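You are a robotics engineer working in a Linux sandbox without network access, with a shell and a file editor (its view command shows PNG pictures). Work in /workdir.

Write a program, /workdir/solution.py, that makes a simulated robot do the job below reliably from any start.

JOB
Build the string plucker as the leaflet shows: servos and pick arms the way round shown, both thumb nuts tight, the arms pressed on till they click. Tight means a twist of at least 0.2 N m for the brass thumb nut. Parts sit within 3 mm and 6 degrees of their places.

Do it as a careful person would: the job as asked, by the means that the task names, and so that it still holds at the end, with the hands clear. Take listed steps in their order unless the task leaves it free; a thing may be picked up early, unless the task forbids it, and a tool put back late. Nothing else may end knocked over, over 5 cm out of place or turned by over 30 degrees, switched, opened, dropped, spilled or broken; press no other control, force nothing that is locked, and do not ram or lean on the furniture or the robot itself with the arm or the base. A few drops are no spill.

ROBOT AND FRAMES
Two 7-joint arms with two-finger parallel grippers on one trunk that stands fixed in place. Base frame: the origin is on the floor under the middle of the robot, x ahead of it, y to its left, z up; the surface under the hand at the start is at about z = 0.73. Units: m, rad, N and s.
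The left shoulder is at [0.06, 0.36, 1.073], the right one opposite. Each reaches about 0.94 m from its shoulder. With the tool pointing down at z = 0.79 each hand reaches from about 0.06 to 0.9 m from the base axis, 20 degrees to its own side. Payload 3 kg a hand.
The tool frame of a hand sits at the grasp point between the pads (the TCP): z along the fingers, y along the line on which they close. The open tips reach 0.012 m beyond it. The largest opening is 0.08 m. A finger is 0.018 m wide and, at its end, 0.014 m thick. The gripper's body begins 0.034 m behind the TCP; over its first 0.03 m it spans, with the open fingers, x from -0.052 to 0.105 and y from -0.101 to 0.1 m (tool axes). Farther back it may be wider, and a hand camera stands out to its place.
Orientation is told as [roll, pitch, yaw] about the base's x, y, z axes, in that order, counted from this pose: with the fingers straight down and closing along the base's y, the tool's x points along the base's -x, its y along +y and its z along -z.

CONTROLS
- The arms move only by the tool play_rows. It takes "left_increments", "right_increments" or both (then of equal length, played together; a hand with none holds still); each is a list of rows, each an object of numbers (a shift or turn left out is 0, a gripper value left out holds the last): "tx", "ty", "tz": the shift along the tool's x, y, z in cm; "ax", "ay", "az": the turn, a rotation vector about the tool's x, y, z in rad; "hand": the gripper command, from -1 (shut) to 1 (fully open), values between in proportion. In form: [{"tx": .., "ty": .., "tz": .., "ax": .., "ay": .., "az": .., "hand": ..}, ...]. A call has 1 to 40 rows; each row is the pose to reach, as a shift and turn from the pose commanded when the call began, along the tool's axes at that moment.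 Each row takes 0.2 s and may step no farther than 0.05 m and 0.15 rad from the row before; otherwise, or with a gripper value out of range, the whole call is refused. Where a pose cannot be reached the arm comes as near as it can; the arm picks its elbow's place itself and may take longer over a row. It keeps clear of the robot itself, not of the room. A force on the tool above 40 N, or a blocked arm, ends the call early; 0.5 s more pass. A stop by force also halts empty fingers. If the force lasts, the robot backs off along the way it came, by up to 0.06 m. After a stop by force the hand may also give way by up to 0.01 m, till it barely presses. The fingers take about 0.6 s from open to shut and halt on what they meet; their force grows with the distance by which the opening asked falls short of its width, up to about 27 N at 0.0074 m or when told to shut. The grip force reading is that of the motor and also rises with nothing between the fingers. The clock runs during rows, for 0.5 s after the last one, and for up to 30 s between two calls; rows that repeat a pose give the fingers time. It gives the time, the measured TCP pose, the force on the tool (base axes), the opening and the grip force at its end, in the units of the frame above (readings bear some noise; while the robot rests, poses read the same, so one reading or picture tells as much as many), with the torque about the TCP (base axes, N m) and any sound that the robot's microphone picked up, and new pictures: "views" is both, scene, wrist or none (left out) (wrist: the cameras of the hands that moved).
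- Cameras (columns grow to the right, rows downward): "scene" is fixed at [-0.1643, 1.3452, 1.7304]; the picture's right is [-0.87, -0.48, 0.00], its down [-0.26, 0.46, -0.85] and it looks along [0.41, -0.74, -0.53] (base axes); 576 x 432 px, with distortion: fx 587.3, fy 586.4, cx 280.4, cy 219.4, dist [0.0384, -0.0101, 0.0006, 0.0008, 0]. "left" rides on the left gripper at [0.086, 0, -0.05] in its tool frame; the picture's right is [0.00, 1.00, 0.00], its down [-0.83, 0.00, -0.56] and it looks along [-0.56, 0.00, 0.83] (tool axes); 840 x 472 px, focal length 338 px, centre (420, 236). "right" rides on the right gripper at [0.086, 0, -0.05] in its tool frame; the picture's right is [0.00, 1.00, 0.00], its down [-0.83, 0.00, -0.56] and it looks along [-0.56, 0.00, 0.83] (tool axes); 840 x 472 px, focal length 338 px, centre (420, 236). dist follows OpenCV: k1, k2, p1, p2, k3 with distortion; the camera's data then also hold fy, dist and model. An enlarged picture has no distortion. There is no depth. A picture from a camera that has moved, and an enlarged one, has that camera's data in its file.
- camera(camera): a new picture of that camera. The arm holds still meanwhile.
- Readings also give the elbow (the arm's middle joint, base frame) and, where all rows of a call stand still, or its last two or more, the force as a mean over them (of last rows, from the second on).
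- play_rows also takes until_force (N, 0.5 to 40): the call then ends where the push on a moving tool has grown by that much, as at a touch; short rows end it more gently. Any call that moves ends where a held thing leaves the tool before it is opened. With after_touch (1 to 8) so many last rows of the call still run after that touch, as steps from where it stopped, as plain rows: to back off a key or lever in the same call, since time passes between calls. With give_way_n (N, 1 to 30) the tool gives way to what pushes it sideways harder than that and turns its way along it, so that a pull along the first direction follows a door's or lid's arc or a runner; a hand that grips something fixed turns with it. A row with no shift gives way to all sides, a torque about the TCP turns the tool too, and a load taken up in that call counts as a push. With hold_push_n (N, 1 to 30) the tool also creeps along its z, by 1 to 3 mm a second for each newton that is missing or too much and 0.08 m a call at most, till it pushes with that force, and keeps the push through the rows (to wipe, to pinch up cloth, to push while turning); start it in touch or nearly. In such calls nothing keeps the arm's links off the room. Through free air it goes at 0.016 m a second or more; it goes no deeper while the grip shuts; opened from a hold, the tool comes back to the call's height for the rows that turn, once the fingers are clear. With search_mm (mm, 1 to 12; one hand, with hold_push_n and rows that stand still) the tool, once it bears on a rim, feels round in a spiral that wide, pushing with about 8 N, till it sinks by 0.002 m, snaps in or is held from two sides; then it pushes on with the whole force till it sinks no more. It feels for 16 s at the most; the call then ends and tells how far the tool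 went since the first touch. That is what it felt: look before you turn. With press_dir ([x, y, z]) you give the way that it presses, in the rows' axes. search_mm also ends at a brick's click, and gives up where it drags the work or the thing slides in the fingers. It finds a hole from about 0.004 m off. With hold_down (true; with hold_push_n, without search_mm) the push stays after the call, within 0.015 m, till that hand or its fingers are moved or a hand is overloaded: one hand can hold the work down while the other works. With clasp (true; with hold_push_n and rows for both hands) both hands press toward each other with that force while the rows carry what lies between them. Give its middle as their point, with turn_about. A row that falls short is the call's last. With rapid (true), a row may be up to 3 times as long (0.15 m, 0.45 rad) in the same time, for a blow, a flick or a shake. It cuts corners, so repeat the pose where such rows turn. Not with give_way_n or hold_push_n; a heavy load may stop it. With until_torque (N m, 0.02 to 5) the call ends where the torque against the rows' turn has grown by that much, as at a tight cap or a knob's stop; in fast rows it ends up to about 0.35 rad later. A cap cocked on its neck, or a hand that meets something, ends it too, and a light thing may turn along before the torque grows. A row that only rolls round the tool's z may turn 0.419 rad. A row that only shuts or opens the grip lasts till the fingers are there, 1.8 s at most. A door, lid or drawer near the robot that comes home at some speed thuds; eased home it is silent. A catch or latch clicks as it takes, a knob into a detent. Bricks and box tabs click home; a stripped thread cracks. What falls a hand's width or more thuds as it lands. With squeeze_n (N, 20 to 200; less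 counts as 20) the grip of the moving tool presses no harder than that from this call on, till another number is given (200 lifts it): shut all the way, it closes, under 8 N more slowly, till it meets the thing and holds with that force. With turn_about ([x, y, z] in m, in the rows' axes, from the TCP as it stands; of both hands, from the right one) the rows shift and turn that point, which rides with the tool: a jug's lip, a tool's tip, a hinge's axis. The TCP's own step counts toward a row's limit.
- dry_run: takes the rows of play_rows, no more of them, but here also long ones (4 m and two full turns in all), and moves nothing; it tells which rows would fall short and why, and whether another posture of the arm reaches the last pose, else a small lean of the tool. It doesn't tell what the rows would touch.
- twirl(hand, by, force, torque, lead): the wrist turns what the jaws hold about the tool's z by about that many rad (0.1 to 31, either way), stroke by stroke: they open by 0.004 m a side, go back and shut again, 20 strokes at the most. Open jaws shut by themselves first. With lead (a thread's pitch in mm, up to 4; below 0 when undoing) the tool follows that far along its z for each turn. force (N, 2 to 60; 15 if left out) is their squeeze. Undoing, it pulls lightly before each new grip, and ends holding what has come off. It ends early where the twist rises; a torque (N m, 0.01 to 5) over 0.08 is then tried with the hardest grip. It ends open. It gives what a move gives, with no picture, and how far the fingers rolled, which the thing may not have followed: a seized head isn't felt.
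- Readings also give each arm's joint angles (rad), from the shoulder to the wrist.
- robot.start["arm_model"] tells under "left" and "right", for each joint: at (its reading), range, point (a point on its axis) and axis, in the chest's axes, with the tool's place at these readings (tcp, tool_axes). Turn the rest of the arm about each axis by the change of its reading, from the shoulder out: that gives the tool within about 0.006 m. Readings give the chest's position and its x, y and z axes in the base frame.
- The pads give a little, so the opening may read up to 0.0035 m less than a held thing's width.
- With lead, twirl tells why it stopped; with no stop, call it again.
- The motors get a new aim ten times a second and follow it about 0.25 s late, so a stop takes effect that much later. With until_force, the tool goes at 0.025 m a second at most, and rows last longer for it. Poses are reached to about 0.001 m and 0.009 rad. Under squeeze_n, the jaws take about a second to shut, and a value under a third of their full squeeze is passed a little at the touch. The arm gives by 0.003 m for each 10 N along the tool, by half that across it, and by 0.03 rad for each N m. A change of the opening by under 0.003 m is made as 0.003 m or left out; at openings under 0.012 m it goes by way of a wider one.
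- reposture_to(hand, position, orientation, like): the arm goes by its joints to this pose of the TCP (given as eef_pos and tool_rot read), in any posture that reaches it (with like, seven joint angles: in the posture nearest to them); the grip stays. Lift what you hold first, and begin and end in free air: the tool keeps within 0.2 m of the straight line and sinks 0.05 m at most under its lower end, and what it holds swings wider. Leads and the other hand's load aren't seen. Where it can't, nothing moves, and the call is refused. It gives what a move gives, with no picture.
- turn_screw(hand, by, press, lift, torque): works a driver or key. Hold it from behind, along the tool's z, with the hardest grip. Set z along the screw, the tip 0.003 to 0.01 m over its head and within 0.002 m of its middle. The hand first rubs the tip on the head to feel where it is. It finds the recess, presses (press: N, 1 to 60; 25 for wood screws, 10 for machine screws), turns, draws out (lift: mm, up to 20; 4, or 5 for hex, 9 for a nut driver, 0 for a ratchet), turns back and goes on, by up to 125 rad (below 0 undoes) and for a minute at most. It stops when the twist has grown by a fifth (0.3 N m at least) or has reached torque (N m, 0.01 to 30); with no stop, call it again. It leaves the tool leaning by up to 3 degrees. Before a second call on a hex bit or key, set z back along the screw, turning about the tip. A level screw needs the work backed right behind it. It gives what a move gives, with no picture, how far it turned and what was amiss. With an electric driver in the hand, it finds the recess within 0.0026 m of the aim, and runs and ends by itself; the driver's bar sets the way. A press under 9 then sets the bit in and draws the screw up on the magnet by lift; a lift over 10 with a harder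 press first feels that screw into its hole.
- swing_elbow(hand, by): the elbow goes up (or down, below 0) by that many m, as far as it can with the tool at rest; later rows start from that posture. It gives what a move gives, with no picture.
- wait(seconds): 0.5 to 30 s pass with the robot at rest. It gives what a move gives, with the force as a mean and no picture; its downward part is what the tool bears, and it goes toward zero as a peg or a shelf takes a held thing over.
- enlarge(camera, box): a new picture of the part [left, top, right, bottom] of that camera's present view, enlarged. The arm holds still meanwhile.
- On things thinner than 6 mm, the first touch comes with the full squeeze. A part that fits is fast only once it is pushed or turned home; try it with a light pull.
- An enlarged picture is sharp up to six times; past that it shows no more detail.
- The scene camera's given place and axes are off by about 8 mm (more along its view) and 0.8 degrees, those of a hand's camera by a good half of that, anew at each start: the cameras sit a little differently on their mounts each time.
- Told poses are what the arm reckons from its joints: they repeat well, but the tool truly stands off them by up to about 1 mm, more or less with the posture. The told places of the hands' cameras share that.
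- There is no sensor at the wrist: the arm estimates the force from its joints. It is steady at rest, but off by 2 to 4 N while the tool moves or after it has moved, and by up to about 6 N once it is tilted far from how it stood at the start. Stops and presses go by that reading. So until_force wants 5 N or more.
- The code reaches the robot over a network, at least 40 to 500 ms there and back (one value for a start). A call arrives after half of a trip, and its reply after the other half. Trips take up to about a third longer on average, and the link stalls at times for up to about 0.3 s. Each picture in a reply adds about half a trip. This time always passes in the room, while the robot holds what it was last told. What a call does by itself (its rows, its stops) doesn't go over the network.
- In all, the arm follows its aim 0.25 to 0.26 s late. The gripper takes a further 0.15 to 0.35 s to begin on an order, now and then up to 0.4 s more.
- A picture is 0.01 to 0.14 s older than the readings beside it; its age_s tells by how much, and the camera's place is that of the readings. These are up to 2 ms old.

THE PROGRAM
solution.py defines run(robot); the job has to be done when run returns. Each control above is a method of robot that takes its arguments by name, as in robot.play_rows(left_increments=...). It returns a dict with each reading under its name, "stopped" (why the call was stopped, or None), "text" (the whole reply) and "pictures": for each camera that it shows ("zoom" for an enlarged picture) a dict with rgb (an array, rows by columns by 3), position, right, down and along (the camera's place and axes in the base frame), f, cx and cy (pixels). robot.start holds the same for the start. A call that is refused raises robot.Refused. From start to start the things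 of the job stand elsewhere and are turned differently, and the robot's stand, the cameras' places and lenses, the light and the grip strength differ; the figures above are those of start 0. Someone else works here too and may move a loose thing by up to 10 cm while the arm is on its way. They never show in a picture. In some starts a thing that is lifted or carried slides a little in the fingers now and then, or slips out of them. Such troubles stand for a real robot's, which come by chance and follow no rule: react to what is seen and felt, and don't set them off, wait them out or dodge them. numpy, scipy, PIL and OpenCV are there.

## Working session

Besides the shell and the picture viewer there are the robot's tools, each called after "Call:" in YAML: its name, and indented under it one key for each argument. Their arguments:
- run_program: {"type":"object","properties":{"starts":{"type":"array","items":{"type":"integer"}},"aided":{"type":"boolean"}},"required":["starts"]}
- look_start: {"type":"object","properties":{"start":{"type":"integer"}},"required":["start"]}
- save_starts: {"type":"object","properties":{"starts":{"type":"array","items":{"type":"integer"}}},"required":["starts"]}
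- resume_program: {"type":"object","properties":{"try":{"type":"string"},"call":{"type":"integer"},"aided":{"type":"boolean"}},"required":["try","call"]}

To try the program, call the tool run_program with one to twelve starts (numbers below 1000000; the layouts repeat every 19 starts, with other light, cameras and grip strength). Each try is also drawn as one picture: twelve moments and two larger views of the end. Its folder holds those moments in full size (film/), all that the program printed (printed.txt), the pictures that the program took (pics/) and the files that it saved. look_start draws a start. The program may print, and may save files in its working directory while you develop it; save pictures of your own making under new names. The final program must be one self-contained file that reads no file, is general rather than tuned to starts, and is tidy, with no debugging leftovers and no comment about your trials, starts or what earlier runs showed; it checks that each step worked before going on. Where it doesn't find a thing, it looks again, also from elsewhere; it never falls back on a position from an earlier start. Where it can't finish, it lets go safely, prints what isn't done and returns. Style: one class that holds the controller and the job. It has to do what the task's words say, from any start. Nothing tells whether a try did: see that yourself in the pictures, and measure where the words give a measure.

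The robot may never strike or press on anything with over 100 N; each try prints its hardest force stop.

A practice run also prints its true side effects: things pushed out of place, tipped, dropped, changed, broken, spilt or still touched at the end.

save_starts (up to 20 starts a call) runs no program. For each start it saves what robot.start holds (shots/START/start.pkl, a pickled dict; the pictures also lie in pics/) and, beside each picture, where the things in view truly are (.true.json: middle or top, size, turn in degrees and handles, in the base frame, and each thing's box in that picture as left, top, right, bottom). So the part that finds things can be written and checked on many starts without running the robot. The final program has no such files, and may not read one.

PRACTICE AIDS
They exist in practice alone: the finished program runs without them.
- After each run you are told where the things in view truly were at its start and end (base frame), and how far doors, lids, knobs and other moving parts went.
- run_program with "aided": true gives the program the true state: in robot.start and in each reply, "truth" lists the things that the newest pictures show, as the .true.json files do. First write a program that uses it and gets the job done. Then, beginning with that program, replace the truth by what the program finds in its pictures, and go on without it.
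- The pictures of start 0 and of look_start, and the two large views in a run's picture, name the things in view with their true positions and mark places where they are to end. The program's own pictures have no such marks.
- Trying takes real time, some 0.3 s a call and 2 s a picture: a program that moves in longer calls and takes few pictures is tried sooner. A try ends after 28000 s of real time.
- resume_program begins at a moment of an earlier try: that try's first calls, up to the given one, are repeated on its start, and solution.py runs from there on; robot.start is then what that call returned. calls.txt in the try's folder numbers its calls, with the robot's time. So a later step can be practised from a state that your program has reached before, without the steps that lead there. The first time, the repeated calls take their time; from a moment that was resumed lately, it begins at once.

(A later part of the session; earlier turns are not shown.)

```bash
cd /workdir && cat p1.py
```

```text
"""Builds the string plucker: six servos, the clamp plate, two thumb nuts, six pick arms.

Lengths are in mm and poses are 4 x 4 matrices in the base frame. Every thing has a model, which is
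found in the hand cameras' pictures by its colours and then fitted to its edges.
"""
from contextlib import suppress
from itertools import chain, combinations, product
from operator import itemgetter
from types import SimpleNamespace

import cv2
import numpy as np
from numpy.linalg import inv, norm
from scipy import ndimage
from scipy.spatial import ConvexHull, KDTree
from scipy.spatial.transform import Rotation

HANDS = {"left": 1, "right": -1}
TABLE = 730.0
UP = np.array([0.0, 0.0, 1.0])
# Hue, its leeway (both in degrees) and the least saturation.
HUES = {"red": (0, 10, 0.33), "orange": (22, 12, 0.33), "gold": (47, 13, 0.36), "green": (132, 22, 0.22),
        "blue": (217, 15, 0.28)}

# The frame's own axes: origin on the block's top amid the pockets, x toward its long end.
POCKETS = [(66.0 * i, 10.5 * i + 31.5 * j) for j in (0.5, -0.5) for i in (-1, 0, 1)]
STUDS = (-112.0, 140.0)
BLOCK = 25.0
PITCH, THREAD = 1.0, 6.5
TIGHT = 0.2
NEAR_YAWS = np.linspace(-0.6, 0.6, 31)


# ---------------------------------------------------------------- poses

def shift(x=0.0, y=0.0, z=0.0):
    pose = np.eye(4)
    pose[:3, 3] = x, y, z
    return pose


def turn(x=0.0, y=0.0, z=0.0):
    pose = np.eye(4)
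    pose[:3, :3] = cv2.Rodrigues(np.array([x, y, z], float))[0]
    return pose


def from_vector(vector):
    return shift(*vector[:3]) @ turn(*vector[3:])


def to_vector(pose):
    return np.r_[pose[:3, 3], Rotation.from_matrix(pose[:3, :3]).as_rotvec()]


def carry(pose, points):
    return points @ pose[:3, :3].T + pose[:3, 3]


def unit(vectors):
    return vectors / np.maximum(norm(vectors, axis=-1, keepdims=True), 1e-9)


def wrap(angle):
    return (angle + np.pi) % (2 * np.pi) - np.pi


def headings(count):
    return [turn(z=2 * np.pi * k / count) for k in range(count)]


def lean_of(pose):
    return np.arctan2(norm(pose[:2, 2]), pose[2, 2])


def yaw_of(pose):
    return np.arctan2(pose[1, 0], pose[0, 0])


def lies_flat(pose):
    return lean_of(pose) < 0.17 and abs(pose[2, 3] - TABLE) < 4


def best(results):
    return max(results, key=itemgetter(0))


def ranked(results):
    return sorted(results, key=itemgetter(0), reverse=True)


# ---------------------------------------------------------------- models

def oblong(x, y, length, width, z, radius=0.01):
    angles = np.add.outer(np.arange(4), np.linspace(0, 1, 4)).ravel() * np.pi / 2
    corners = np.repeat([(1, 1), (-1, 1), (-1, -1), (1, -1)], 4, axis=0) * [length / 2 - radius, width / 2 - radius]
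    return np.c_[corners + radius * np.c_[np.cos(angles), np.sin(angles)] + [x, y], np.full(16, z)]


def circle(x, radius, z, sides=24):
    angles = np.arange(sides) * 2 * np.pi / sides
    return np.c_[x + radius * np.cos(angles), radius * np.sin(angles), np.full(sides, z)]


def slab(x, y, length, width, bottom, top, radius=0.01, bevel=0.0):
    steps = [(bevel, 0), (0.3 * bevel, 0.3 * bevel), (0, bevel)] if bevel else [(0, 0)]
    return np.concatenate([oblong(x, y, length - 2 * inset, width - 2 * inset, z, max(radius - inset, 0.01))
                           for inset, rise in steps for z in (bottom + rise, top - rise)])


def lathe(x, *profile, sides=24):
    return np.concatenate([circle(x, radius, z, sides) for radius, z in profile])


def faces(solid):
    return np.unique(ConvexHull(solid).equations.round(4), axis=0)


def make_model(solids, loops=(), colour=None, paints=(), holes=(), pitch=0.7):
    """Convex solids, and loops of edges on their faces; its skin is kept as coloured points, too."""
    corners = np.concatenate(solids)
    axes = [np.linspace(low + 0.2, high - 0.2, int((high - low) / pitch) + 2)
            for low, high in zip(corners.min(0), corners.max(0))]
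    grid = np.stack(np.meshgrid(*axes, [1.0], indexing="ij"), -1)[:, :, :, 0].astype(np.float32)

    def within(group):
        return np.any([(grid @ faces(solid).T.astype(np.float32) < 0).all(-1) for solid in group], axis=0)

    filled = within(solids) & ~within(holes)
    skin = filled & ~ndimage.binary_erosion(filled)
    colours = np.full(filled.shape, colour or "", "U6")
    for name, solid in paints:
        colours[within([solid])] = name
    points = grid[skin][:, :3].astype(float)
    sparse = np.concatenate([corners, points])
    sparse = sparse[np.unique((sparse / 2.5).round(), axis=0, return_index=True)[1]]
    return SimpleNamespace(solids=solids, faces=[faces(solid) for solid in solids], loops=loops, pitch=pitch,
                           skin=points, colours=colours[skin], cloud=sparse, middle=points.mean(0))


def frame_model():
    solids = [slab(2, 0, 188, 80, -16.1, 0, 4), slab(14, -3, 286.2, 98.1, -22, -16.1, 6)]
    for x in STUDS:
        solids += [lathe(x, (6.9, -16.1), (6.9, 2.6), sides=6), lathe(x, (3, 2.6), (3, 19.6), (2, 20.6))]
    loops = [oblong(x, y, 32.8, 16.8, 0) for x, y in POCKETS]
    return make_model(solids, loops + [oblong(2, 0, 188, 80, 0, 4), oblong(14, -3, 286.2, 98.1, -16.1, 6)], pitch=3)


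def plate_model():
    solids = [slab(2, 0, 192, 78, 0, 3.5, 4), slab(14, 0, 278, 28, 0.1, 3.4, 11)]
    solids += [slab(x, 0, 8, 48, 2, 12.8, 0.8, 0.8) for x in (-33, 33)]
    loops = [oblong(x, y, 33.6, 17.6, 3.5) for x, y in POCKETS] + [circle(x, 3.5, 3.5) for x in STUDS]
    return make_model(solids, loops, "red", holes=[slab(x, y, 33.6, 17.6, -1, 5) for x, y in POCKETS], pitch=1.6)


def servo_model():
    band, shaft = slab(0, 0, 32.25, 16.25, 7.2, 14.8, 0.8), lathe(8, (2.92, 33), (2.92, 36.2), (1.64, 38))
    solids = [slab(0, 0, 32, 16, 0, 30, 1, 1), slab(0, 0, 43, 15, 16, 18.5, 0.4), band,
              lathe(8, (6.5, 29), (6.5, 32.3), (5.8, 33)), shaft]
    loops = [oblong(-7.5, 0, 16, 10, 30.05), oblong(0, 0, 32.25, 16.25, 14.8, 0.8)]
    return make_model(solids, loops, "dark", [("blue", band), ("blue", slab(-7.5, 0, 16, 10, 29, 31)), ("gold", shaft)])


def nut_model():
    solids = [lathe(0, (9, 0), (9, 5)), lathe(0, (12.8, 5), (12.8, 14.8))]
    return make_model(solids, [circle(0, 3, 14.8)], "gold", [("", lathe(0, (3, -1), (3, 16)))])


def arm_model(colour):
    profile = [(7.4, 6), (8.4, 9.6), (4.9, 19.65), (1.07, 25.75)]
    blade = np.array([(22.9 + side * half, y, z) for half, z in profile for side in (-1, 1) for y in (-0.7, 0.7)])
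    solids = [lathe(0, (7, 0), (7, 12.2), (6.2, 13)), slab(15.5, 0, 31, 8, 0, 6, 0.8, 0.8), blade]
    return make_model(solids, [circle(0, 6.2, 13)], colour, [("", blade)])


def leaflet_model():
    """It leans back by 30 degrees; the origin is the middle of its foot."""
    lean = turn(y=-np.pi / 3)
    panels = [oblong(73.5 + 133 * row, 135.4 * column, 133, 135.4, 0.2) for row in (0, 1) for column in (-1, 0, 1)]
    sheet = carry(lean, oblong(154, 0, 308, 423, 0))
    return make_model([np.r_[sheet, sheet + [14, 0, 0]]], [carry(lean, panel) for panel in panels], pitch=9)


def finger_model():
    """The finger on the tool's +y side when shut, a little larger than it is."""
    return make_model([slab(0, 7, 19.5, 15.5, -6.5, 12.3),
                       np.r_[oblong(0, 11, 20, 11, -5), oblong(0, 21, 23, 13, -24), oblong(0, 21, 24, 13, -40)]],
                      pitch=3)


def new_part(kind, pose, score=1.0):
    return SimpleNamespace(kind=kind, pose=pose, score=score, misses=0, examined=False)


MODELS = {"frame": frame_model(), "plate": plate_model(), "servo": servo_model(), "nut": nut_model(),
          "green": arm_model("green"), "orange": arm_model("orange"), "leaflet": leaflet_model(),
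          "finger": finger_model()}
ARMS = ("green", "orange")
# An arm may turn about its hub, in the fingers or on the shaft.
SPINS = dict.fromkeys(ARMS, np.linspace(-0.8, 0.8, 11))
# Two sightings nearer than this to each other are of the same part.
APART = {"plate": 70, "servo": 16, "nut": 16, "green": 26, "orange": 26}
# The least score of a part that is seen from close by to lie the right way up.
SURE = {"plate": 0.7, "servo": 0.7, "nut": 0.87, "green": 0.78, "orange": 0.78}
KEY_COLOURS = {"plate": "red", "servo": "blue", "nut": "gold", "green": "green", "orange": "orange"}


# ---------------------------------------------------------------- pictures

def project(view, points):
    local = (points - view.pose[:3, 3]) @ view.pose[:3, :3]
    return local[..., :2] / np.maximum(local[..., 2:], 1.0) * view.focal + view.centre


def meet_plane(view, pixels, point, normal=UP):
    """Where the rays of these pixels meet the plane through that point."""
    flat = (np.asarray(pixels) - view.centre) / view.focal
    rays = flat @ view.pose[:3, :2].T + view.pose[:3, 2]
    return view.pose[:3, 3] + rays * ((point - view.pose[:3, 3]) @ normal / (rays @ normal))[..., None]


def in_picture(view, points, border=4):
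    pixels = project(view, points)
    return ((pixels > border) & (pixels < np.array(view.image.shape[1::-1]) - 1 - border)).all(-1)


def hidden(view, points, bodies):
    """Which of the points lie behind one of the bodies, given as (kind, pose), or behind the fingers."""
    result = np.zeros(len(points), bool)
    for kind, pose in list(bodies) + view.fingers:
        local, eye = carry(inv(pose), points), carry(inv(pose), view.pose[:3, 3])
        for solid, planes in zip(MODELS[kind].solids, MODELS[kind].faces):
            middle = solid.mean(0)
            near = norm(np.cross(unit(local - eye), middle - eye), axis=1) < norm(solid - middle, axis=1).max()
            near &= ~result
            height = local[near] @ planes[:, :3].T + planes[:, 3] + 0.05
            rate = (eye - local[near]) @ planes[:, :3].T
            crossing = -height / np.where(abs(rate) < 1e-9, 1e-9, rate)
            result[near] = (np.where(rate < 0, crossing, 0).max(1, initial=0)
                            < np.where(rate >= 0, crossing, 1).min(1, initial=1))
    return result


def outline(view, bodies, step, blockers=()):
    """Points on the edges that the bodies show to this view, and the edges' directions."""
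    eye, rings = view.pose[:3, 3], []
    for kind, pose in bodies:
        for solid in MODELS[kind].solids:
            corners = carry(pose, solid)
            axis = unit(unit(corners - eye).mean(0))
            across = unit(np.cross(axis, [0.3, 0.5, 0.1]))
            local = (corners - eye) @ np.c_[across, np.cross(axis, across), axis]
            flat = (1000 * local[:, :2] / local[:, 2:]).astype(np.float32)
            rings.append(corners[cv2.convexHull(flat, returnPoints=False)[:, 0]])
        if pose[:3, 2] @ unit(eye - pose[:3, 3]) > 0.15:
            rings += [carry(pose, loop) for loop in MODELS[kind].loops]
    starts = np.concatenate(rings)
    spans = np.concatenate([np.roll(ring, -1, 0) - ring for ring in rings])
    ends = np.cumsum(norm(spans, axis=1))
    along = np.arange(step / 2, ends[-1], step)
    index = np.searchsorted(ends, along)
    directions = unit(spans[index])
    points = starts[index] + spans[index] - directions * (ends[index] - along)[:, None]
    shown = ~hidden(view, points, list(bodies) + list(blockers))
    return points[shown], directions[shown]


def edges_near(view, points, directions, reach):
    """For each point: the way across its edge, its pixel size, and the offsets and strengths of edges seen there."""
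    across = unit(np.cross(directions, points - view.pose[:3, 3]))
    pixels = project(view, points)
    along = unit(project(view, points + 0.1 * directions) - pixels)
    normal = along[:, ::-1] * [1, -1]
    gain = ((project(view, points + 0.1 * across) - pixels) * normal).sum(1) / 0.1
    normal, size = normal * np.sign(gain)[:, None], 1 / abs(gain)
    steps = np.arange(-np.ceil(reach / np.median(size)) - 3, np.ceil(reach / np.median(size)) + 3.5)
    line = pixels[:, None] + normal[:, None] * steps[:, None]
    profile = np.mean([cv2.remap(view.image, (line + side * along[:, None]).astype(np.float32), None,
                                 cv2.INTER_LINEAR, borderMode=cv2.BORDER_REPLICATE) for side in (-2, -1, 0, 1, 2)], 0)
    slope = norm(profile[:, 2:] - profile[:, :-2], axis=2)
    before, peak, after = slope[:, :-2], slope[:, 1:-1], slope[:, 2:]
    offsets = steps[2:-2] + np.clip(0.5 * (before - after) / np.minimum(before - 2 * peak + after, -1e-6), -1, 1)
    contrast = peak / np.sqrt(profile[:, 2:-2].mean(2) + 10)
    strengths = np.where((peak > before) & (peak >= after) & (contrast > 0.35), contrast**2 / (contrast**2 + 4), 0)
    return across, size, offsets * size[:, None], strengths


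def fit_edges(views, edges_of, pivot, spread, reach):
    """The small motion that lays edges on those of the pictures, after the share of them that agree then.

    edges_of(view, motion) gives the edges; spread is how far the motion may go along and about the pivot's axes.
    """
    vector, prior, score = np.zeros(6), np.diag(np.asarray(spread, float) ** -2), 0.0
    for width in np.geomspace(reach / 2, 0.15, 5):
        motion, origin, found = pivot @ from_vector(vector) @ inv(pivot), vector.copy(), []
        for view in views:
            points, directions = edges_of(view, motion)
            shown = in_picture(view, points)
            if shown.sum() >= 12:
                across, size, offsets, strengths = edges_near(view, points[shown], directions[shown], 2.5 * width)
                across, levers = across @ pivot[:3, :3], carry(inv(pivot), points[shown]) - vector[:3]
                found.append((np.c_[across, np.cross(levers, across)], size, offsets, strengths))
        if not found:
            return 0.0, np.eye(4)
        for _ in range(6):
            information, pull, agree = prior.copy(), -prior @ vector, []
            for jacobian, size, offsets, strengths in found:
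                misses = offsets - (jacobian @ (vector - origin))[:, None]
                slack = np.hypot(width, 0.6 * size)
                weights = strengths * np.exp(-0.5 * (misses / slack[:, None]) ** 2)
                mass = weights.sum(1) + 1e-9
                trust = mass / (mass + 0.08) / (0.3 * slack + 0.7 * size + 0.15) ** 2
                information += jacobian.T @ (jacobian * trust[:, None])
                pull += jacobian.T @ (trust * (weights * misses).sum(1) / mass)
                agree.append(((strengths > 0.06) & (abs(misses) < np.hypot(0.35, 0.8 * size)[:, None])).any(1))
            vector = vector + np.linalg.solve(information, pull)
        score = np.concatenate(agree).mean()
    return score, pivot @ from_vector(vector) @ inv(pivot)


def fit_bodies(views, bodies, blockers, pivot, spread, reach):
    """fit_edges for bodies that move as one; gives the score and the first body's new pose."""
    def edges_of(view, motion):
        step = max(MODELS[bodies[0][0]].pitch / 3, 3 * norm(pivot[:3, 3] - view.pose[:3, 3]) / view.focal)
        return outline(view, [(kind, motion @ pose) for kind, pose in bodies], step, blockers)

    score, motion = fit_edges(views, edges_of, pivot, spread, reach)
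    return score, motion @ bodies[0][1]


def colour_map(view, name):
    """How surely each pixel has this colour, from 0 to 1."""
    if name not in view.maps:
        hue, saturation, value = cv2.split(cv2.cvtColor((view.image + 3) / view.white, cv2.COLOR_RGB2HSV))
        if name == "dark":
            size = int(0.05 * view.focal) | 1
            ground = cv2.morphologyEx(cv2.blur(value, (4, 4))[::4, ::4], cv2.MORPH_CLOSE, np.ones((size, size)))
            ground = cv2.resize(ground, value.shape[::-1])
            view.maps[name] = np.clip((0.75 - value / ground) / 0.25, 0, 1) * (1 - colour_map(view, "blue"))
        else:
            middle, leeway, least = HUES[name]
            off = abs((hue - middle + 180) % 360 - 180)
            view.maps[name] = np.clip((leeway - off) / 5 + 0.5, 0, 1) * np.clip(1.5 * saturation / least - 1, 0, 1)
    return view.maps[name]


def match_colours(view, kind, poses, reach, normal=UP, blockers=None):
    """Slides each pose along the plane to where the model's colours fit best; gives (score, pose) for each."""
    model = MODELS[kind]
    middle = carry(poses[0], model.middle)
    axis = unit(middle - view.pose[:3, 3])
    across = unit(np.cross(view.pose[:3, 1], axis))
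    cell = 1.5 * model.pitch
    half, spare = int(1.3 * norm(model.skin - model.middle, axis=1).max() / cell) + 4, int(reach / cell)
    facing = SimpleNamespace(pose=view.pose.copy(), focal=norm(middle - view.pose[:3, 3]) / cell, centre=half)
    facing.pose[:3, :3] = np.c_[across, np.cross(axis, across), axis]
    ticks = np.arange(-spare, 2 * half + spare + 1)
    source = project(view, meet_plane(facing, np.stack(np.meshgrid(ticks, ticks), -1), middle, axis))
    names, labels = np.unique(model.colours, return_inverse=True)
    maps = {label: cv2.remap(colour_map(view, name), source.astype(np.float32), None, cv2.INTER_LINEAR)
            for label, name in enumerate(names) if name}
    results = []
    for pose in poses:
        points = carry(pose, model.skin)
        order = np.argsort(-points @ axis)
        columns, rows = np.clip(project(facing, points[order]).round().astype(int), 0, 2 * half).T
        front = np.full((2 * half + 1,) * 2, -1)
        front[rows, columns] = order
        body = front >= 0
        around = cv2.dilate(body.astype(np.float32), np.ones((7, 7)))
        if blockers is not None:
            around[body] = in_picture(view, points[front[body]], 0) & ~hidden(view, points[front[body]], blockers)
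        total, weight = 0.0, 1e-9
        for label, seen in maps.items():
            patch = (body & (labels[front] == label)) * around
            area = patch.sum() + 1
            total = total + cv2.matchTemplate(seen, 1.7 * patch - 0.7 * around, cv2.TM_CCORR) / area**0.5
            weight += area**0.5
        _, score, _, place = cv2.minMaxLoc(total / weight)
        centre = carry(pose, model.middle)
        moved = meet_plane(facing, project(facing, centre) + place - spare, centre, normal)
        results.append((score, shift(*(moved - centre)) @ pose))
    return results


def match_in_space(views, kind, poses, reach):
    """match_colours in several views at once: each pose goes to where the lines of sight to its matches cross."""
    middle, results = MODELS[kind].middle, []
    for pose, *matches in zip(poses, *(match_colours(view, kind, poses, reach) for view in views)):
        scores = np.array([max(score, 0.01) for score, _ in matches])
        points = np.array([carry(match, middle) for _, match in matches])
        rays = unit(points - [view.pose[:3, 3] for view in views])
        pulls = (1.001 * np.eye(3) - rays[:, None] * rays[:, :, None]) * scores[:, None, None] ** 2
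        point = np.linalg.solve(pulls.sum(0), np.einsum("vij,vj->i", pulls, points))
        score = np.mean(scores / (1 + (norm(np.cross(rays, points - point), axis=1) / 8) ** 2))
        results.append((score, shift(*point - carry(pose, middle)) @ pose))
    return results


def match_attitudes(views, kind, spot):
    """The few likeliest poses of a part that lies anyhow near the spot."""
    middle, steps = shift(*MODELS[kind].middle), np.array(list(product((0, -1, 1), repeat=3)))
    leans = [turn(*Rotation.align_vectors([UP], [unit(step)])[0].as_rotvec()) for step in steps[1:]]
    guesses = [shift(*spot) @ heading @ lean @ inv(middle) for heading in headings(24) for lean in leans]
    axes, found = [2] if kind == "nut" else [0, 1, 2], []
    for _, pose in ranked(match_in_space(views, kind, guesses, 105 if kind == "plate" else 35)):
        if len(found) < 8 and all((pose.T @ other)[axes, axes].min() < 0.85 for other in found):
            found.append(pose)
    for angle in (0.2, 0.1, 0.05):
        found = [best(match_in_space(views, kind, [pose @ middle @ turn(*angle * step) @ inv(middle)
                                                   for step in steps], 10))[1] for pose in found]
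    return found


def blanked(view, bodies):
    """The view with the colours of these bodies taken out of its colour maps."""
    maps = {"dark": colour_map(view, "dark")}
    for name in HUES:
        keep = np.ones(view.image.shape[:2], np.float32)
        for kind, pose in bodies:
            points = carry(pose, MODELS[kind].skin[MODELS[kind].colours == name])
            columns, rows = project(view, points[in_picture(view, points, 0)]).astype(int).T
            keep[rows, columns] = 0
        maps[name] = colour_map(view, name) * cv2.erode(keep, np.ones((int(view.focal / 50) | 1,) * 2))
    return SimpleNamespace(**{**vars(view), "maps": maps})


def colour_spots(view, kind, height):
    """The places, at that height, of the patches that have this kind's colour."""
    mask = (colour_map(view, KEY_COLOURS[kind]) > 0.5).astype(np.uint8)
    _, _, stats, centres = cv2.connectedComponentsWithStats(cv2.morphologyEx(mask, cv2.MORPH_CLOSE, np.ones((3, 3))))
    least, most = (1500, 25000) if kind == "plate" else (25, 1500)
    spots = []
    for index in 1 + np.argsort(-stats[1:, cv2.CC_STAT_AREA]):
        spot = meet_plane(view, centres[index], height * UP)
        depth = (spot - view.pose[:3, 3]) @ view.pose[:3, 2]
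        area = stats[index, cv2.CC_STAT_AREA] * (depth / view.focal) ** 2
        if 0 < depth < 600 and least < area < most and all(norm(spot - other) > 14 for other in spots):
            spots.append(spot)
    return spots


def edge_maps(view):
    """For eight directions: how clearly an edge of that direction passes near each pixel."""
    if "edges" not in view.maps:
        grey = cv2.GaussianBlur(np.sqrt(view.image.mean(2) + 10), (0, 0), 0.8)
        dx, dy = cv2.Sobel(grey, cv2.CV_32F, 1, 0), cv2.Sobel(grey, cv2.CV_32F, 0, 1)
        power = dx**2 + dy**2
        strength, angle = power / (power + 0.3 + 8 * np.median(power)), np.arctan2(dx, -dy)
        maps = np.array([cv2.dilate(strength * np.cos(angle - k * np.pi / 8) ** 16, np.ones((5, 5))) for k in range(8)])
        view.maps["edges"] = np.pad(ndimage.uniform_filter(maps, (1, 3, 3))[:, 1:-1, 1:-1], ((0, 0), (1, 1), (1, 1)))
    return view.maps["edges"]


def match_edges(view, bodies, poses, reach, step):
    """Slides the bodies over the table from each pose to where their edges fit best; (score, pose), best first."""
    ticks = np.arange(-reach, reach + 1, 5.0)
    slides = np.array(list(product(ticks, ticks, [0.0])))
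    maps, results = edge_maps(view), []
    _, height, width = maps.shape
    lens = view.pose[:3, :3] @ [[view.focal, 0, 0], [0, view.focal, 0], [*view.centre + 0.5, 1]]
    for pose in poses:
        points, directions = outline(view, [(kind, pose @ place) for kind, place in bodies], step)
        dx, dy = (project(view, points + directions) - project(view, points)).T
        layers = (np.arctan2(dy, dx) * 8 / np.pi).round().astype(np.int32) % 8
        u, v, w = np.float32((points - view.pose[:3, 3]) @ lens).T[:, :, None] + np.float32(slides @ lens).T[:, None]
        w = np.maximum(w, 1)
        rows, columns = np.clip(v / w, 0, height - 1).astype(np.int32), np.clip(u / w, 0, width - 1).astype(np.int32)
        votes = maps.take((layers[:, None] * height + rows) * width + columns).sum(0)
        results.append((votes.max() / max(len(points), 1), shift(*slides[votes.argmax()]) @ pose))
    return ranked(results)
```

```bash
cd /workdir && cat p2.py p3.py
```

```text
# ---------------------------------------------------------------- the robot's shape and reach

DOWN = np.diag([-1.0, 1.0, -1.0, 1.0])
CAMERA = shift(86.2, 0, -50.4) @ turn(y=-np.arcsin(0.562)) @ turn(z=np.pi / 2)
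UPPER_ARM, FOREARM, FOREARM_BEND, WRIST_OFFSET, HAND_LENGTH = 326.6, 392.8, 0.21, 88.0, 207.0
# Edges of the +y fingertip that the hand's camera sees; y counts from the pad's face.
TIP_EDGES = np.array([[(-8.7, 2, -5.2), (-8.7, 7.5, -5.2)], [(8.7, 2, -5.15), (8.7, 8, -5.15)],
                      [(8.7, 9.45, -4), (8.7, 9.45, 8)], [(8.2, 2.5, 10.45), (8.2, 13, 10.45)],
                      [(8.7, 14.35, -4), (8.7, 14.35, 8)]])
TILTS = (0, 0.2, -0.2, 0.35, -0.4, 0.45, -0.5, 0.55, -0.6, 0.65, 0.72, 0.8)
STEEP_TILTS = np.linspace(-0.6, 0.9, 21)
# The bounds of the workplace, to its right and behind it, in the leaflet's axes.
WALLS = np.array([(x, -565, z) for x in range(-600, 190, 15) for z in range(0, 600, 15)]
                 + [(185, y, z) for y in range(-565, 600, 15) for z in range(0, 600, 15)], float)


def tool_pose(x, y, z, yaw=0.0, tilt=0.0):
    """Fingers down; a positive tilt leans the hand away from its camera's side."""
    return shift(x, y, z) @ turn(z=yaw) @ turn(y=tilt) @ DOWN


def shoulder(hand):
    return np.array([60.0, 360.0 * HANDS[hand], 1073.0])


def nearer_hand(point):
    return "left" if point[1] > 0 else "right"


def lean_and_yaw(hand, tool):
    """The tool's lean as a rotation vector, its yaw within the wrist's range, and how far that is from mid-range."""
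    axis = np.cross(-UP, tool[:3, 2])
    lean = unit(axis) * np.arctan2(norm(axis), -tool[2, 2])
    outward = tool[:3, 3] - HAND_LENGTH * tool[:3, 2] - shoulder(hand)
    middle = np.arctan2(outward[1], outward[0]) - HANDS[hand] * np.pi / 4
    twist = wrap(yaw_of(turn(*-lean) @ tool @ DOWN) - middle)
    return lean, middle + twist, twist


def strain(hand, tool):
    """How near the arm comes to its limits at this pose: 0 at ease, infinite beyond them."""
    wrist = tool[:3, 3] - HAND_LENGTH * tool[:3, 2] - shoulder(hand)
    wrist -= WRIST_OFFSET * unit(wrist - tool[:3, 2] * (wrist @ tool[:3, 2]))
    span, twist = norm(wrist), abs(lean_and_yaw(hand, tool)[2])
    spare, beyond = UPPER_ARM + FOREARM - span, -HANDS[hand] * tool[1, 3]
    if spare < 2 or span < 230 or twist > 2.7 or beyond > 230:
        return np.inf
    outward = unit(wrist * [1, 1, 0])
    forearm = (np.arccos(-wrist[2] / span) - FOREARM_BEND
               - np.arccos((FOREARM**2 + span**2 - UPPER_ARM**2) / (2 * FOREARM * span)))
    bend = forearm - np.arctan2(tool[:3, 2] @ outward, -tool[2, 2]) - 0.4 * abs(tool[:3, 2] @ np.cross(UP, outward))
    if bend < -0.12:
        return np.inf
    return max(0, 1 - spare / 40) ** 2 * 4 + max(0, twist - 2.1) * 3 + max(0, 0.1 - bend) * 20 + max(0, beyond) / 150


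def between(hand, start, end, step=45.0, swing=0.13):
    """Poses from start to end that ease in and out; the wrist turns the way round that its range allows."""
    first, last = (np.r_[pose[:3, 3], np.hstack(lean_and_yaw(hand, pose)[:2])] for pose in (start, end))
    way = last - first
    count = int(1.3 * max(norm(way[:3]) / step, norm(way[3:]) / swing)) + 1
    shares = np.arange(1, count + 1) / count
    states = first + np.outer(shares - 0.25 * np.sin(2 * np.pi * shares) / (2 * np.pi), way)
    return [from_vector(state[:6]) @ turn(z=state[6]) @ DOWN for state in states]


def hand_boxes(opening):
    """Low and high corners, in the tool's axes, of boxes that enclose the hand; the two fingertips come first."""
    finger = np.array([[(-9, 0, -6), (9, 14.2, 12)], [(-10.5, 6, -15), (10.5, 21, -6)],
                       [(-11.5, 9, -34), (11.5, 27, -15)]]) + [0, opening / 2, 0]
    fingers = [np.sort(box * [1, side, 1], axis=0) for box in finger for side in (1, -1)]
    return np.array(fingers + [[(-20, -102, -100), (20, 102, -34)], [(-52, -18, -80), (-20, 18, -42)],
                               [(72, -14, -68), (92, 14, -35)], [(20, -14, -80), (105, 14, -48)],
                               [(-65, -95, -280), (65, 95, -95)]])


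def clearance(tool, boxes, cloud):
    """The least distance, up to 25 mm, from the boxes to the cloud's points."""
    local = carry(inv(tool), cloud)
    local = local[((local > boxes[:, 0].min(0) - 25) & (local < boxes[:, 1].max(0) + 25)).all(1)]
    gaps = np.maximum(np.maximum(boxes[:, :1] - local, local - boxes[:, 1:]), 0)
    return np.sqrt((gaps**2).sum(2).min(initial=25.0**2))


def lowest(tool, boxes):
    return tool[2, 3] + (boxes * tool[2, :3]).min(1).sum(1).min()


def grasps(yaws, width, tips, x=0.0, backs=(0,), drop=None, cost=0.0):
    """Tool poses in a part's axes, with the fingertips at that height and the jaws closing on that width.

    backs are shifts toward the side that the hand leans to; drop, for grasps that a part can be mounted with,
    is how far over its seat the fingers have to let it go.
    """
    found = []
    for yaw, back, tilt in product(np.radians(yaws), backs, TILTS):
        height = tips + 3 + 9 * np.cos(tilt) + 5.7 * abs(np.sin(tilt))
        pose = shift(x) @ turn(z=yaw) @ tool_pose(2 * np.sin(tilt) + back * np.sign(tilt), 0, height, 0, tilt)
        if abs(tilt) > 0.3 or not back:
            found.append(SimpleNamespace(pose=pose, width=width, tilt=tilt, drop=drop,
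                                         cost=cost + 4 * abs(tilt) + 1.5 * back / max(*backs, 1)))
    return found


def pinches(kind, pose):
    """Grasps for a part that lies at this pose, whichever way up."""
    found = []
    for (centre, axis, width), side in product(PINCHES[kind], (1, -1)):
        closing = side * unit(np.cross(pose[:3, 2], UP + 1e-3) if axis is None else pose[:3, axis])
        slope = np.arcsin(closing[2] - np.clip(closing[2], -0.12, 0.12))
        jaws = shift(*carry(pose, np.array(centre))) @ turn(z=np.arctan2(-closing[0], closing[1])) @ turn(x=slope)
        for tilt, (aside, depth) in product(STEEP_TILTS, ((0, 3), (2, 6), (4, 8), (5, 9))):
            tool = jaws @ tool_pose(0, 0, 0, 0, tilt) @ shift(aside * np.sign(tilt), 0, -depth)
            found.append(SimpleNamespace(pose=inv(pose) @ tool, width=width, cost=aside**2 / 8 + 4 * abs(slope)))
    return found


# The middle, axis and width of each way to take a part between the jaws; a nut is taken across any diameter.
PINCHES = {"servo": [((0, 0, 17), 0, 43), ((0, 0, 16), 1, 16), ((-9, 0, 15), 2, 30)], "plate": [],
           "nut": [((0, 0, 10), None, 26), ((0, 0, 7.4), 2, 15)]}
PINCHES["green"] = PINCHES["orange"] = [((12, 0, 3.5), 0, 38), ((0, 0, 6.5), 1, 14), ((0, 0, 6.5), 2, 13)]
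GRASPS = {"servo": grasps((90, 270), 32, 21, drop=0) + grasps((0, 180), 16, 18, backs=(0, 6)),
          "plate": (grasps((90, 270), 74, 5, backs=(0, 7, 14), drop=8.5)
                    + [grasp for x in (-33, 33) for grasp in grasps((90, 270), 8, 5, x, (0, 7, 14), 11.5, 2)
                       + grasps((90, 270), 8, 7.5, x, (0, 7), 9, 4) + grasps((0, 180), 48, 5, x, drop=0, cost=3)]),
          "nut": grasps(range(0, 360, 20), 26, 6, drop=0)}
GRASPS["green"] = GRASPS["orange"] = (grasps((0, 180), 14, 2.5, backs=(0, 2), drop=0)
                                      + grasps((90, 270), 38, 1.5, 12, (0, 2, 5), cost=1)
                                      + grasps((25, 50, 130, 155, 205, 230, 310, 335), 14, 7, cost=1))

# Where the parts belong, in the frame's axes and in the leaflet's order.
SEATS = [("servo", shift(x, y, -15.8)) for x, y in POCKETS] + [("plate", shift(z=2.7))]
SEATS += [("nut", shift(x, 0, 6.2)) for x in STUDS]
SEATS += [("green" if index < 3 else "orange", shift(x + 8, y, 17.2)) for index, (x, y) in enumerate(POCKETS)]
# How far above its seat a part first meets the assembly, is well on its way in, and may be let go at the most.
ENTRY = {"servo": 16.0, "plate": 19.5, "nut": 14.5, "green": 5.0, "orange": 5.0}
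ENGAGED = {"servo": 6.0, "plate": 10.2, "nut": 10.0, "green": 3.0, "orange": 3.0}
GUIDED = {**ENGAGED, "plate": 13.0}


class Plucker:
    """The controller and the job."""

    # Hand, then x, y, z, yaw and tilt of the tool: two rounds of places to look at the table from.
    VIEWPOINTS = ([("left", 550, 240, 1030, 0, 0.45), ("left", 720, 240, 1030, 0, 0.3),
                   ("left", 620, 0, 1050, 0, 0.35), ("right", 660, 0, 1030, 0, -0.3),
                   ("right", 720, -240, 1030, 0, 0.3), ("right", 550, -240, 1030, 0, 0.45)],
                  [("right", 600, -380, 1000, -0.3, 0.35), ("right", 750, -350, 1000, 0, 0.1),
                   ("right", 740, -110, 1000, 0, 0.15), ("right", 540, -90, 1000, 0.2, 0.4),
                   ("left", 540, 90, 1000, -0.2, 0.4), ("left", 740, 110, 1000, 0, 0.15),
                   ("left", 750, 350, 1000, 0, 0.1), ("left", 600, 380, 1000, 0.3, 0.35)])

    def __init__(self, robot):
        self.robot = robot
        self.reply = robot.start
        self.bias = {hand: np.zeros(6) for hand in HANDS}
        self.home = {hand: self.tool(hand) for hand in HANDS}
        self.mount = {hand: CAMERA for hand in HANDS}
        self.white = {}
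        self.frame = None
        self.leaflet = None
        self.loose = []
        self.built = []
        self.held = None
        self.lost = None
        self.hand = "left"
        self.current = None
        self.failed = []
        self.flaws = []

    # ------------------------------------------------------------ moving

    def tool(self, hand):
        """The tool's pose; its readings are brought into line with the place that its camera reports."""
        pose = np.eye(4)
        pose[:3, :3] = Rotation.from_euler("xyz", self.reply[f"{hand}_tool_rot"]).as_matrix()
        place = 1000 * np.array(self.reply[f"{hand}_eef_pos"])
        return shift(*place) @ from_vector(self.bias[hand]) @ pose @ DOWN

    def opening(self, hand):
        return 1000 * self.reply[f"{hand}_opening"]

    def play(self, hand, rows, **options):
        """Plays the rows and tells whether they ran to their end."""
        self.reply = self.robot.play_rows(**{f"{hand}_increments": rows}, **options)
        return not self.reply["stopped"] and "out of reach" not in self.reply["text"]

    def follow(self, hand, poses, opening=None, **options):
        for first in range(0, len(poses), 40):
            back = inv(self.tool(hand))
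            steps = [to_vector(back @ pose) / [10, 10, 10, 1, 1, 1] for pose in poses[first:first + 40]]
            rows = [dict(zip(("tx", "ty", "tz", "ax", "ay", "az"), step.tolist())) for step in steps]
            if opening is not None:
                rows[-1 if len(rows) < 4 else -4]["hand"] = min(opening / 40 - 1, 1.0)
            if not self.play(hand, rows, **options):
                return False
        return True

    def move(self, hand, target, step=20.0, **options):
        return self.follow(hand, between(hand, self.tool(hand), target, step), **options)

    def settle(self, hand, target, within=0.4, lever=40.0, tries=3):
        """Repeats a move until the tool is there; lever is the length that its turn is weighed with."""
        for _ in range(tries):
            miss = to_vector(inv(self.tool(hand)) @ target)
            if max(norm(miss[:3]), lever * norm(miss[3:])) < within:
                return
            self.move(hand, target)

    def grip(self, hand, opening):
        self.play(hand, [{"hand": min(opening / 40 - 1, 1.0)}] * 2)

    def bodies(self, without=None):
        """All that is known to stand on the table, as (kind, pose)."""
        bodies = [(part.kind, part.pose) for part in self.loose if part is not without]
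        if self.leaflet is not None:
            bodies.append(("leaflet", self.leaflet))
        return bodies + (self.assembly(self.frame) if self.frame is not None else [])

    def assembly(self, frame, addition=()):
        return [("frame", frame)] + [(kind, frame @ seat) for kind, seat in [*self.built, *addition]]

    def obstacles(self, without=None):
        clouds = [carry(pose, MODELS[kind].cloud) for kind, pose in self.bodies(without)]
        return np.concatenate(clouds + [WALLS[:0] if self.leaflet is None else carry(self.leaflet, WALLS)])

    def go(self, hand, target, opening=None):
        """Goes up, across and down, as high as it takes for the hand and its load to clear everything."""
        start, cloud = self.tool(hand), self.obstacles()
        boxes = hand_boxes(max(self.opening(hand), opening or 0))
        boxes[0, 0, 1] = boxes[1, 0, 1]
        if self.held and self.held.hand == hand:
            load = carry(self.held.pose, MODELS[self.held.kind].cloud)
            boxes = np.r_[boxes, [[load.min(0), load.max(0)]]]
        for height in np.arange(min(start[2, 3], target[2, 3], 1050), 1070, 12):
            rise, fall = (shift(z=max(0, height - pose[2, 3])) @ pose for pose in (start, target))
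            if all(clearance(pose, boxes, cloud) > 12 and lowest(pose, boxes) > TABLE + 15
                   for pose in between(hand, rise, fall, 20.0)):
                break
        legs = [(start, rise, 20.0), (rise, fall, 35.0 if self.held else 45.0), (fall, target, 20.0)]
        poses = [pose for a, b, step in legs if not np.allclose(a, b) for pose in between(hand, a, b, step) + [b]]
        if not self.follow(hand, poses, opening):
            raise RuntimeError(f"the {hand} hand was held up: {self.reply['stopped'] or 'out of reach'}")

    def park(self, hand):
        bound = -350 if self.leaflet is None else self.leaflet[1, 3] - 440
        target = tool_pose(630, max(450 * HANDS[hand], bound), 1020)
        if norm((self.tool(hand) - target)[:3, 3]) > 20:
            self.go(hand, target)

    def travel(self, hand, target, opening=None):
        self.park("left" if hand == "right" else "right")
        self.hand = hand
        if abs(self.reply[f"{hand}_joint angles"][2]) > 0.6:
            self.reply = self.robot.swing_elbow(hand=hand, by=0.1)
        self.go(hand, target, opening)

    # ------------------------------------------------------------ seeing

    def make_view(self, hand, picture):
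        told = shift(*1000 * np.array(picture["position"]))
        told[:3, :3] = Rotation.from_matrix(np.c_[picture["right"], picture["down"], picture["along"]]).as_matrix()
        tool = told @ inv(CAMERA)
        self.bias[hand] = np.zeros(6)
        read = self.tool(hand)
        self.bias[hand] = np.r_[tool[:3, 3] - read[:3, 3], to_vector(tool @ inv(read))[3:]]
        image = cv2.GaussianBlur(np.asarray(picture["rgb"], np.float32), (0, 0), 0.7)
        if hand not in self.white:
            pixels = image[::4, ::4].reshape(-1, 3) + 3
            self.white[hand] = np.median(pixels / pixels.mean(1, keepdims=True), axis=0)
        fingers = [("finger", tool @ side @ shift(y=self.opening(hand) / 2)) for side in headings(2)]
        return SimpleNamespace(hand=hand, tool=tool, pose=tool @ self.mount[hand], focal=picture["f"], image=image,
                               centre=np.array([picture["cx"], picture["cy"]]) - 0.5, white=self.white[hand],
                               fingers=fingers, opening=self.opening(hand), maps={})

    def look(self, hand):
        self.play(hand, [{}], views="wrist")
        return self.make_view(hand, self.reply["pictures"][hand])

    def look_closer(self, view, point, zoom):
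        """An enlarged view of the point, from where the camera that took the given view is now."""
        hand = view.hand
        self.play(hand, [{}])
        whole = SimpleNamespace(**{**vars(view), "pose": self.tool(hand) @ self.mount[hand]})
        size = np.array(view.image.shape[1::-1])
        half = size / zoom / 2
        centre = np.clip(project(whole, point), half, size - half)
        box = [int(edge) for edge in np.r_[centre - half, centre + half]]
        return self.make_view(hand, self.robot.enlarge(camera=hand, box=box)["pictures"]["zoom"])

    def look_around(self, hand, point, height=130.0):
        """Yields views of the point from different sides, the easiest first."""
        cloud, found, sides = self.obstacles(), [], []
        for heading, back in product(headings(12), (20, 70, 140, 220)):
            tool = shift(*point) @ heading @ tool_pose(-back, 0, height + back / 3, 0, -max(0, back - 70) / 500)
            cost = strain(hand, tool) + back / 50 + abs(to_vector(heading)[5]) / 4
            if cost < np.inf and clearance(tool, hand_boxes(80), cloud) > 20:
                found.append((cost, tool))
        for _, tool in sorted(found, key=itemgetter(0)):
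            side = unit((tool @ CAMERA)[:3, 3] - point)
            if len(sides) < 3 and all(side @ other < 0.8 for other in sides):
                sides.append(side)
                self.travel(hand, tool, None if self.held else 80)
                yield self.look(hand)


    def look_down(self, point):
        """A close view of the point: from over where the hand is, else with the hand that gets there best."""
        tool = self.tool(self.hand)
        if norm((tool[:3, 3] - point)[:2]) < 60:
            self.settle(self.hand, shift(z=TABLE + 108 - tool[2, 3]) @ tool, 4)
            return self.look(self.hand)
        for view in self.look_around(nearer_hand(point), point, TABLE + 108 - point[2]):
            return view
        raise RuntimeError("the frame is out of reach")
```

```bash
cd /workdir && cat p4.py
```

```text
    def remount(self, hand, correction, views):
        self.mount[hand] = correction @ self.mount[hand]
        for view in views:
            view.pose = view.tool @ self.mount[view.hand]

    def find_fingertips(self, hand, views, leeway):
        """Corrects where the camera sits on the hand, so that it sees the fingertips where they are."""
        own = [SimpleNamespace(**{**vars(view), "pose": self.mount[hand]}) for view in views if view.hand == hand][-3:]
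        shares = np.linspace(0, 1, 9)[:, None, None]
        points = (TIP_EDGES[:, 0] * (1 - shares) + TIP_EDGES[:, 1] * shares).reshape(-1, 3)
        directions = np.tile(unit(TIP_EDGES[:, 1] - TIP_EDGES[:, 0]), (2 * len(shares), 1))

        def fit(guess):
            def edges_of(view, motion):
                tip, pose = points + [0, view.opening / 2, 0], motion @ guess
                return carry(pose, np.r_[tip, tip * [1, -1, 1]]), directions @ pose[:3, :3].T

            score, motion = fit_edges(own, edges_of, guess, [4, 4, 4, 1e-4, 1e-4, 0.006], 3)
            return score, motion @ guess

        guesses = [shift(*CAMERA[:3, :3] @ np.multiply(steps, (4, 4, 9))) for steps in product(leeway, repeat=3)]
        self.remount(hand, inv(best(map(fit, guesses))[1]), views)

    def level_camera(self, hand, views):
        """Corrects how the camera is turned on the hand, so that it sees the frame lie level."""
        errors = []
        for view in self.look_around(hand, self.frame[:3, 3]):
            views.append(view)
            score, pose = self.search_assembly(view, [0], 15, 0.02)
            if score > 0.65 and lean_of(pose) < 0.03:
                errors.append(np.cross(pose[:3, 2], UP) @ view.tool[:3, :3])
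            if len(errors) == 2:
                break
        if errors:
            self.remount(hand, turn(*np.mean(errors, axis=0)), views)
            self.find_fingertips(hand, views, [0])
            self.track_assembly(views[-1])

    def level_frame(self, yaw=0.0):
        return shift(*self.frame[:2, 3], TABLE + BLOCK) @ turn(z=yaw_of(self.frame) + yaw)

    def search_assembly(self, view, yaws, reach, tilt=0.003):
        """The frame's best pose, turned by one of the yaws and slid by up to reach, after its score."""
        bare = SimpleNamespace(**{**vars(view), "fingers": []})
        results = [(0.0, self.frame)]
        for share, pose in match_edges(bare, self.assembly(np.eye(4)), map(self.level_frame, yaws), reach, 22)[:4]:
            for width, leeway in ((6, 0.001), (2, 0.002), (1.5, tilt)):
                score, pose = fit_bodies([view], self.assembly(pose), self.load(view), pose,
                                         [9, 9, 3, leeway, leeway, 0.1], width)
            results.append((score * (share > 0.3), pose))
        return best(results)

    def track_assembly(self, view, additions=((),)):
        """Fits the frame anew, with one of the additions on it; False if it is no longer where it was."""
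        level = self.level_frame()
        fits = [fit_bodies([view], self.assembly(level, addition), self.load(view), level,
                           [4, 4, 1.5, 0.003, 0.003, 0.04], reach) for addition, reach in product(additions, (2, 5))]
        if best(fits)[0] < 0.8:
            score, pose = self.search_assembly(view, NEAR_YAWS, 120)
            fits.append((score - 0.05, pose))
        score, pose = best(fits)
        if score < 0.5 or norm(to_vector(inv(level) @ pose) * [1, 1, 1, 100, 100, 100]) > 10:
            return False
        self.frame = pose
        return True

    def find_frame(self, views):
        known, results = self.frame, [(0.68, self.frame)]
        for view in views:
            middle = meet_plane(view, view.centre, (TABLE + BLOCK) * UP)
            if middle[0] < 900 and best(results)[0] < 0.85:
                self.frame = shift(*middle)
                results.append(self.search_assembly(view, np.radians(np.arange(0, 360, 4)), 200))
        self.frame = best(results)[1]
        return self.frame is not known

    def relocate_frame(self, view):
        """Finds the frame after it has moved: in this view, else from farther up, else anywhere on the table."""
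        for view in chain([view], self.look_around(view.hand, self.frame[:3, 3], 170)):
            score, pose = self.search_assembly(view, NEAR_YAWS, 120)
            if score > 0.66:
                self.frame = pose
                return
        if not any(self.find_frame(self.survey(viewpoints)) for viewpoints in self.VIEWPOINTS):
            raise RuntimeError("the frame is nowhere to be seen")

    def find_leaflet(self, views):
        guesses = [shift(900, 0, TABLE) @ turn(z=yaw) for yaw in np.linspace(-0.2, 0.2, 21)]
        results = [(0.2, self.leaflet)]
        for view in views:
            if meet_plane(view, view.centre, TABLE * UP)[0] > 700:
                bare = SimpleNamespace(**{**vars(view), "fingers": []})
                share, pose = match_edges(bare, [("leaflet", np.eye(4))], guesses, 250, 18)[0]
                score, pose = fit_bodies([view], [("leaflet", pose)], [], pose, [9, 9, 1, 0.005, 0.005, 0.1], 6)
                results.append((share * score * (score > 0.6), pose))
        self.leaflet = best(results)[1]
        return self.leaflet is not None

    def neighbours(self, view, point):
        """The bodies that may hide something at that point from the view."""
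        ray = point + unit(view.pose[:3, 3] - point) * np.array([[20], [45]])
        return [(kind, pose) for kind, pose in self.bodies()
                if norm(carry(pose, MODELS[kind].middle) - point) > APART.get(kind, 0)
                and norm(carry(pose, MODELS[kind].cloud[::8])[:, None] - ray, axis=2).min() < 30] + self.load(view)

    def refine(self, view, kind, pose):
        """The part as it lies on the table near this pose, with a score from 0 to 1 for how well it fits."""
        model = MODELS[kind]
        middle = shift(*carry(pose, model.middle))
        blockers = self.neighbours(view, middle[:3, 3])
        yaws = {"nut": 0, "plate": 0.025}.get(kind, 0.1) * np.arange(-2, 3)
        guesses = [middle @ turn(z=yaw) @ inv(middle) @ pose for yaw in set(yaws)]
        pose = best(match_colours(view, kind, guesses, 12, UP, blockers))[1]
        spread = [3, 3, 0.6, 0.003, 0.003, 1e-4 if kind == "nut" else 0.15]
        edges, pose = fit_bodies([view], [(kind, pose)], blockers, middle, spread, 2.5 * model.pitch + 1)
        colours = match_colours(view, kind, [pose], 2, UP, blockers)[0][0]
        score = (colours + edges) / 2 if colours > 0.35 and edges > 0.3 else 0.0
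        return new_part(kind, pose, score)

    def identify(self, view, kind, spot):
        """The part of this kind that shows at the spot, tried both ways round, or None."""
        guesses = [shift(*spot) @ heading @ shift(*-MODELS[kind].middle)
                   for heading in headings({"nut": 1, "plate": 60}.get(kind, 24))]
        colours, pose = best(match_colours(view, kind, guesses, 70 if kind == "plate" else 25))
        if colours < 0.25:
            return None
        parts = [self.refine(view, kind, pose)]
        if kind != "nut":
            parts.append(self.refine(view, kind, parts[0].pose @ shift(24 * (kind in ARMS)) @ turn(z=np.pi)))
        return max((part for part in parts if part.score), key=lambda part: part.score, default=None)

    def note_parts(self, view):
        """Brings the list of parts that lie flat on the table up to date with what the view shows."""
        fixed = self.bodies()[len(self.loose):] + self.load(view)
        eye, seen = view.pose[:3, 3], []
        for kind in KEY_COLOURS:
            middle, apart = MODELS[kind].middle, APART[kind]
            taken = [carry(pose, middle) for other, pose in fixed if other == kind]
            for spot in colour_spots(view, kind, TABLE + middle[2]) if self.wanted(kind) else []:
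                if (not 250 < spot[0] < 1020 or abs(spot[1]) > 620 or hidden(view, spot[None], fixed)[0]
                        or any(norm(np.cross(unit(spot - eye), place - eye)) < apart + 5 for place in taken)):
                    continue
                new = self.identify(view, kind, spot)
                if new:
                    taken.append(carry(new.pose, middle))
                    part = next((old for old in self.loose
                                 if old.kind == kind and norm(carry(old.pose, middle) - taken[-1]) < apart), new)
                    if part is new:
                        self.loose.append(new)
                    elif new.score > min(part.score, 0.7) and lies_flat(part.pose):
                        part.pose, part.score = new.pose, new.score
                    seen.append(id(part))
        self.loose = [part for part in self.loose if id(part) in seen or not self.is_gone(view, part)]

    def is_gone(self, view, part):
        """Whether the part's place is in plain sight and shows nothing of its colour."""
        points = carry(part.pose, MODELS[part.kind].cloud[::max(1, len(MODELS[part.kind].cloud) // 150)])
        if not in_picture(view, points).all() or hidden(view, points, self.bodies(part) + self.load(view)).mean() > 0.1:
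            return False
        columns, rows = project(view, points).astype(int).T
        return (norm(points[0] - view.pose[:3, 3]) < 300
                and colour_map(view, KEY_COLOURS[part.kind])[rows, columns].mean() < 0.02)

    def fit_freely(self, views, part, pose):
        """The part's best pose near this one, wherever it rests, after its score."""
        model, blockers = MODELS[part.kind], self.bodies(part)
        for reach in (4, 2):
            edges, pose = fit_bodies(views, [(part.kind, pose)], blockers, shift(*carry(pose, model.middle)),
                                     [3, 3, 3, 0.1, 0.1, 0.1], reach * model.pitch + 1)
        colours = np.mean([match_colours(view, part.kind, [pose], 2, UP, blockers)[0][0] for view in views])
        return (colours + edges) / 2 * (carry(pose, model.cloud)[:, 2].min() > TABLE - 4), pose

    def examine(self, part):
        """Looks at the part from three sides to learn how it lies; tells whether it is there."""
        spot, known = carry(part.pose, MODELS[part.kind].middle), self.bodies(part)
        views = [view if part.kind == "plate" else self.look_closer(view, spot, 2.2)
                 for view in self.look_around(self.hand, spot)]
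        if len(views) < 2:
            return False
        guesses = match_attitudes([blanked(view, known) for view in views], part.kind, spot)
        score, pose = best(self.fit_freely(views, part, guess) for guess in guesses)
        if score > 0.6:
            part.pose, part.score, part.examined = pose, score, True
        return score > 0.6

    def locate(self, kind, place):
        """Looks round the place for a part that has got away."""
        tried = []
        for view in self.look_around(self.hand, place, 170):
            spots = colour_spots(blanked(view, self.bodies()), kind, place[2])
            for spot in sorted(spots, key=lambda spot: norm(spot - place))[:2]:
                if norm(spot - place) < 300 and all(norm(spot - other) > 25 for other in tried):
                    tried.append(spot)
                    part = new_part(kind, shift(*spot - MODELS[kind].middle))
                    if self.examine(part):
                        self.loose.append(part)
                        return

    def confirm(self, view, part):
        """Brings the part's pose up to date from a close view; tells whether it lies as it was thought to."""
        if lies_flat(part.pose):
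            part.score = min(part.score, 0.5)
            self.note_parts(view)
        else:
            part.score, part.pose = self.fit_freely([view], part, part.pose)
        if part.score > (0.55 if part.examined else SURE[part.kind]):
            return True
        part.misses += 1
        if any(part is other for other in self.loose):
            self.examine(part)
        return False

    def forget(self, part):
        self.loose = [other for other in self.loose if other is not part]

    def wanted(self, kind):
        return sum(other == kind for other, _ in SEATS) - sum(other == kind for other, _ in self.built)

    def survey(self, viewpoints):
        views = []
        for hand, *place in viewpoints:
            self.travel(hand, tool_pose(*place), None if self.held else 80)
            views.append(self.look(hand))
        return views

    def get_bearings(self):
        """Calibrates the hands' cameras and finds the frame, the leaflet and the loose parts."""
        views = []
        for viewpoints in self.VIEWPOINTS:
            fresh = self.survey(viewpoints)
            views += fresh
            for hand in HANDS:
                self.find_fingertips(hand, views, range(-2, 3))
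            if self.find_leaflet(fresh) & (self.frame is not None or self.find_frame(fresh)):
                break
        if self.frame is None:
            raise RuntimeError("the frame is nowhere to be seen")
        for hand in reversed(HANDS):
            self.level_camera(hand, views)
        for view in views:
            self.note_parts(view)

    def load(self, view):
        return [(self.held.kind, view.tool @ self.held.pose)] if self.held and self.held.hand == view.hand else []

    def track_load(self, view):
        """Finds how the held part sits in the fingers now, and tells whether it shows there."""
        (kind, pose), = self.load(view)
        pads = view.tool @ shift(z=7)
        guesses = [pads @ turn(y=tilt) @ inv(pads) @ pose @ turn(z=spin)
                   for tilt, spin in product(np.linspace(-0.6, 0.6, 13), SPINS.get(kind, [0]))]
        matches = ranked(match_colours(view, kind, guesses, 10, view.tool[:3, 0], []))
        spread = [1.5, 0.7, 1.5, 0.015, 0.05, 1e-4 if kind == "nut" else 0.04]
        (score, pose), *others = [fit_bodies([view], [(kind, guess)], self.assembly(self.frame), pads, spread, 2.5)
                                  for _, guess in [(1.0, pose)] + matches[:4]]
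        score, pose = best([(score + 0.04, pose)] + others)
        if score > 0.78:
            self.held.pose = inv(view.tool) @ pose
        return score > 0.78
```

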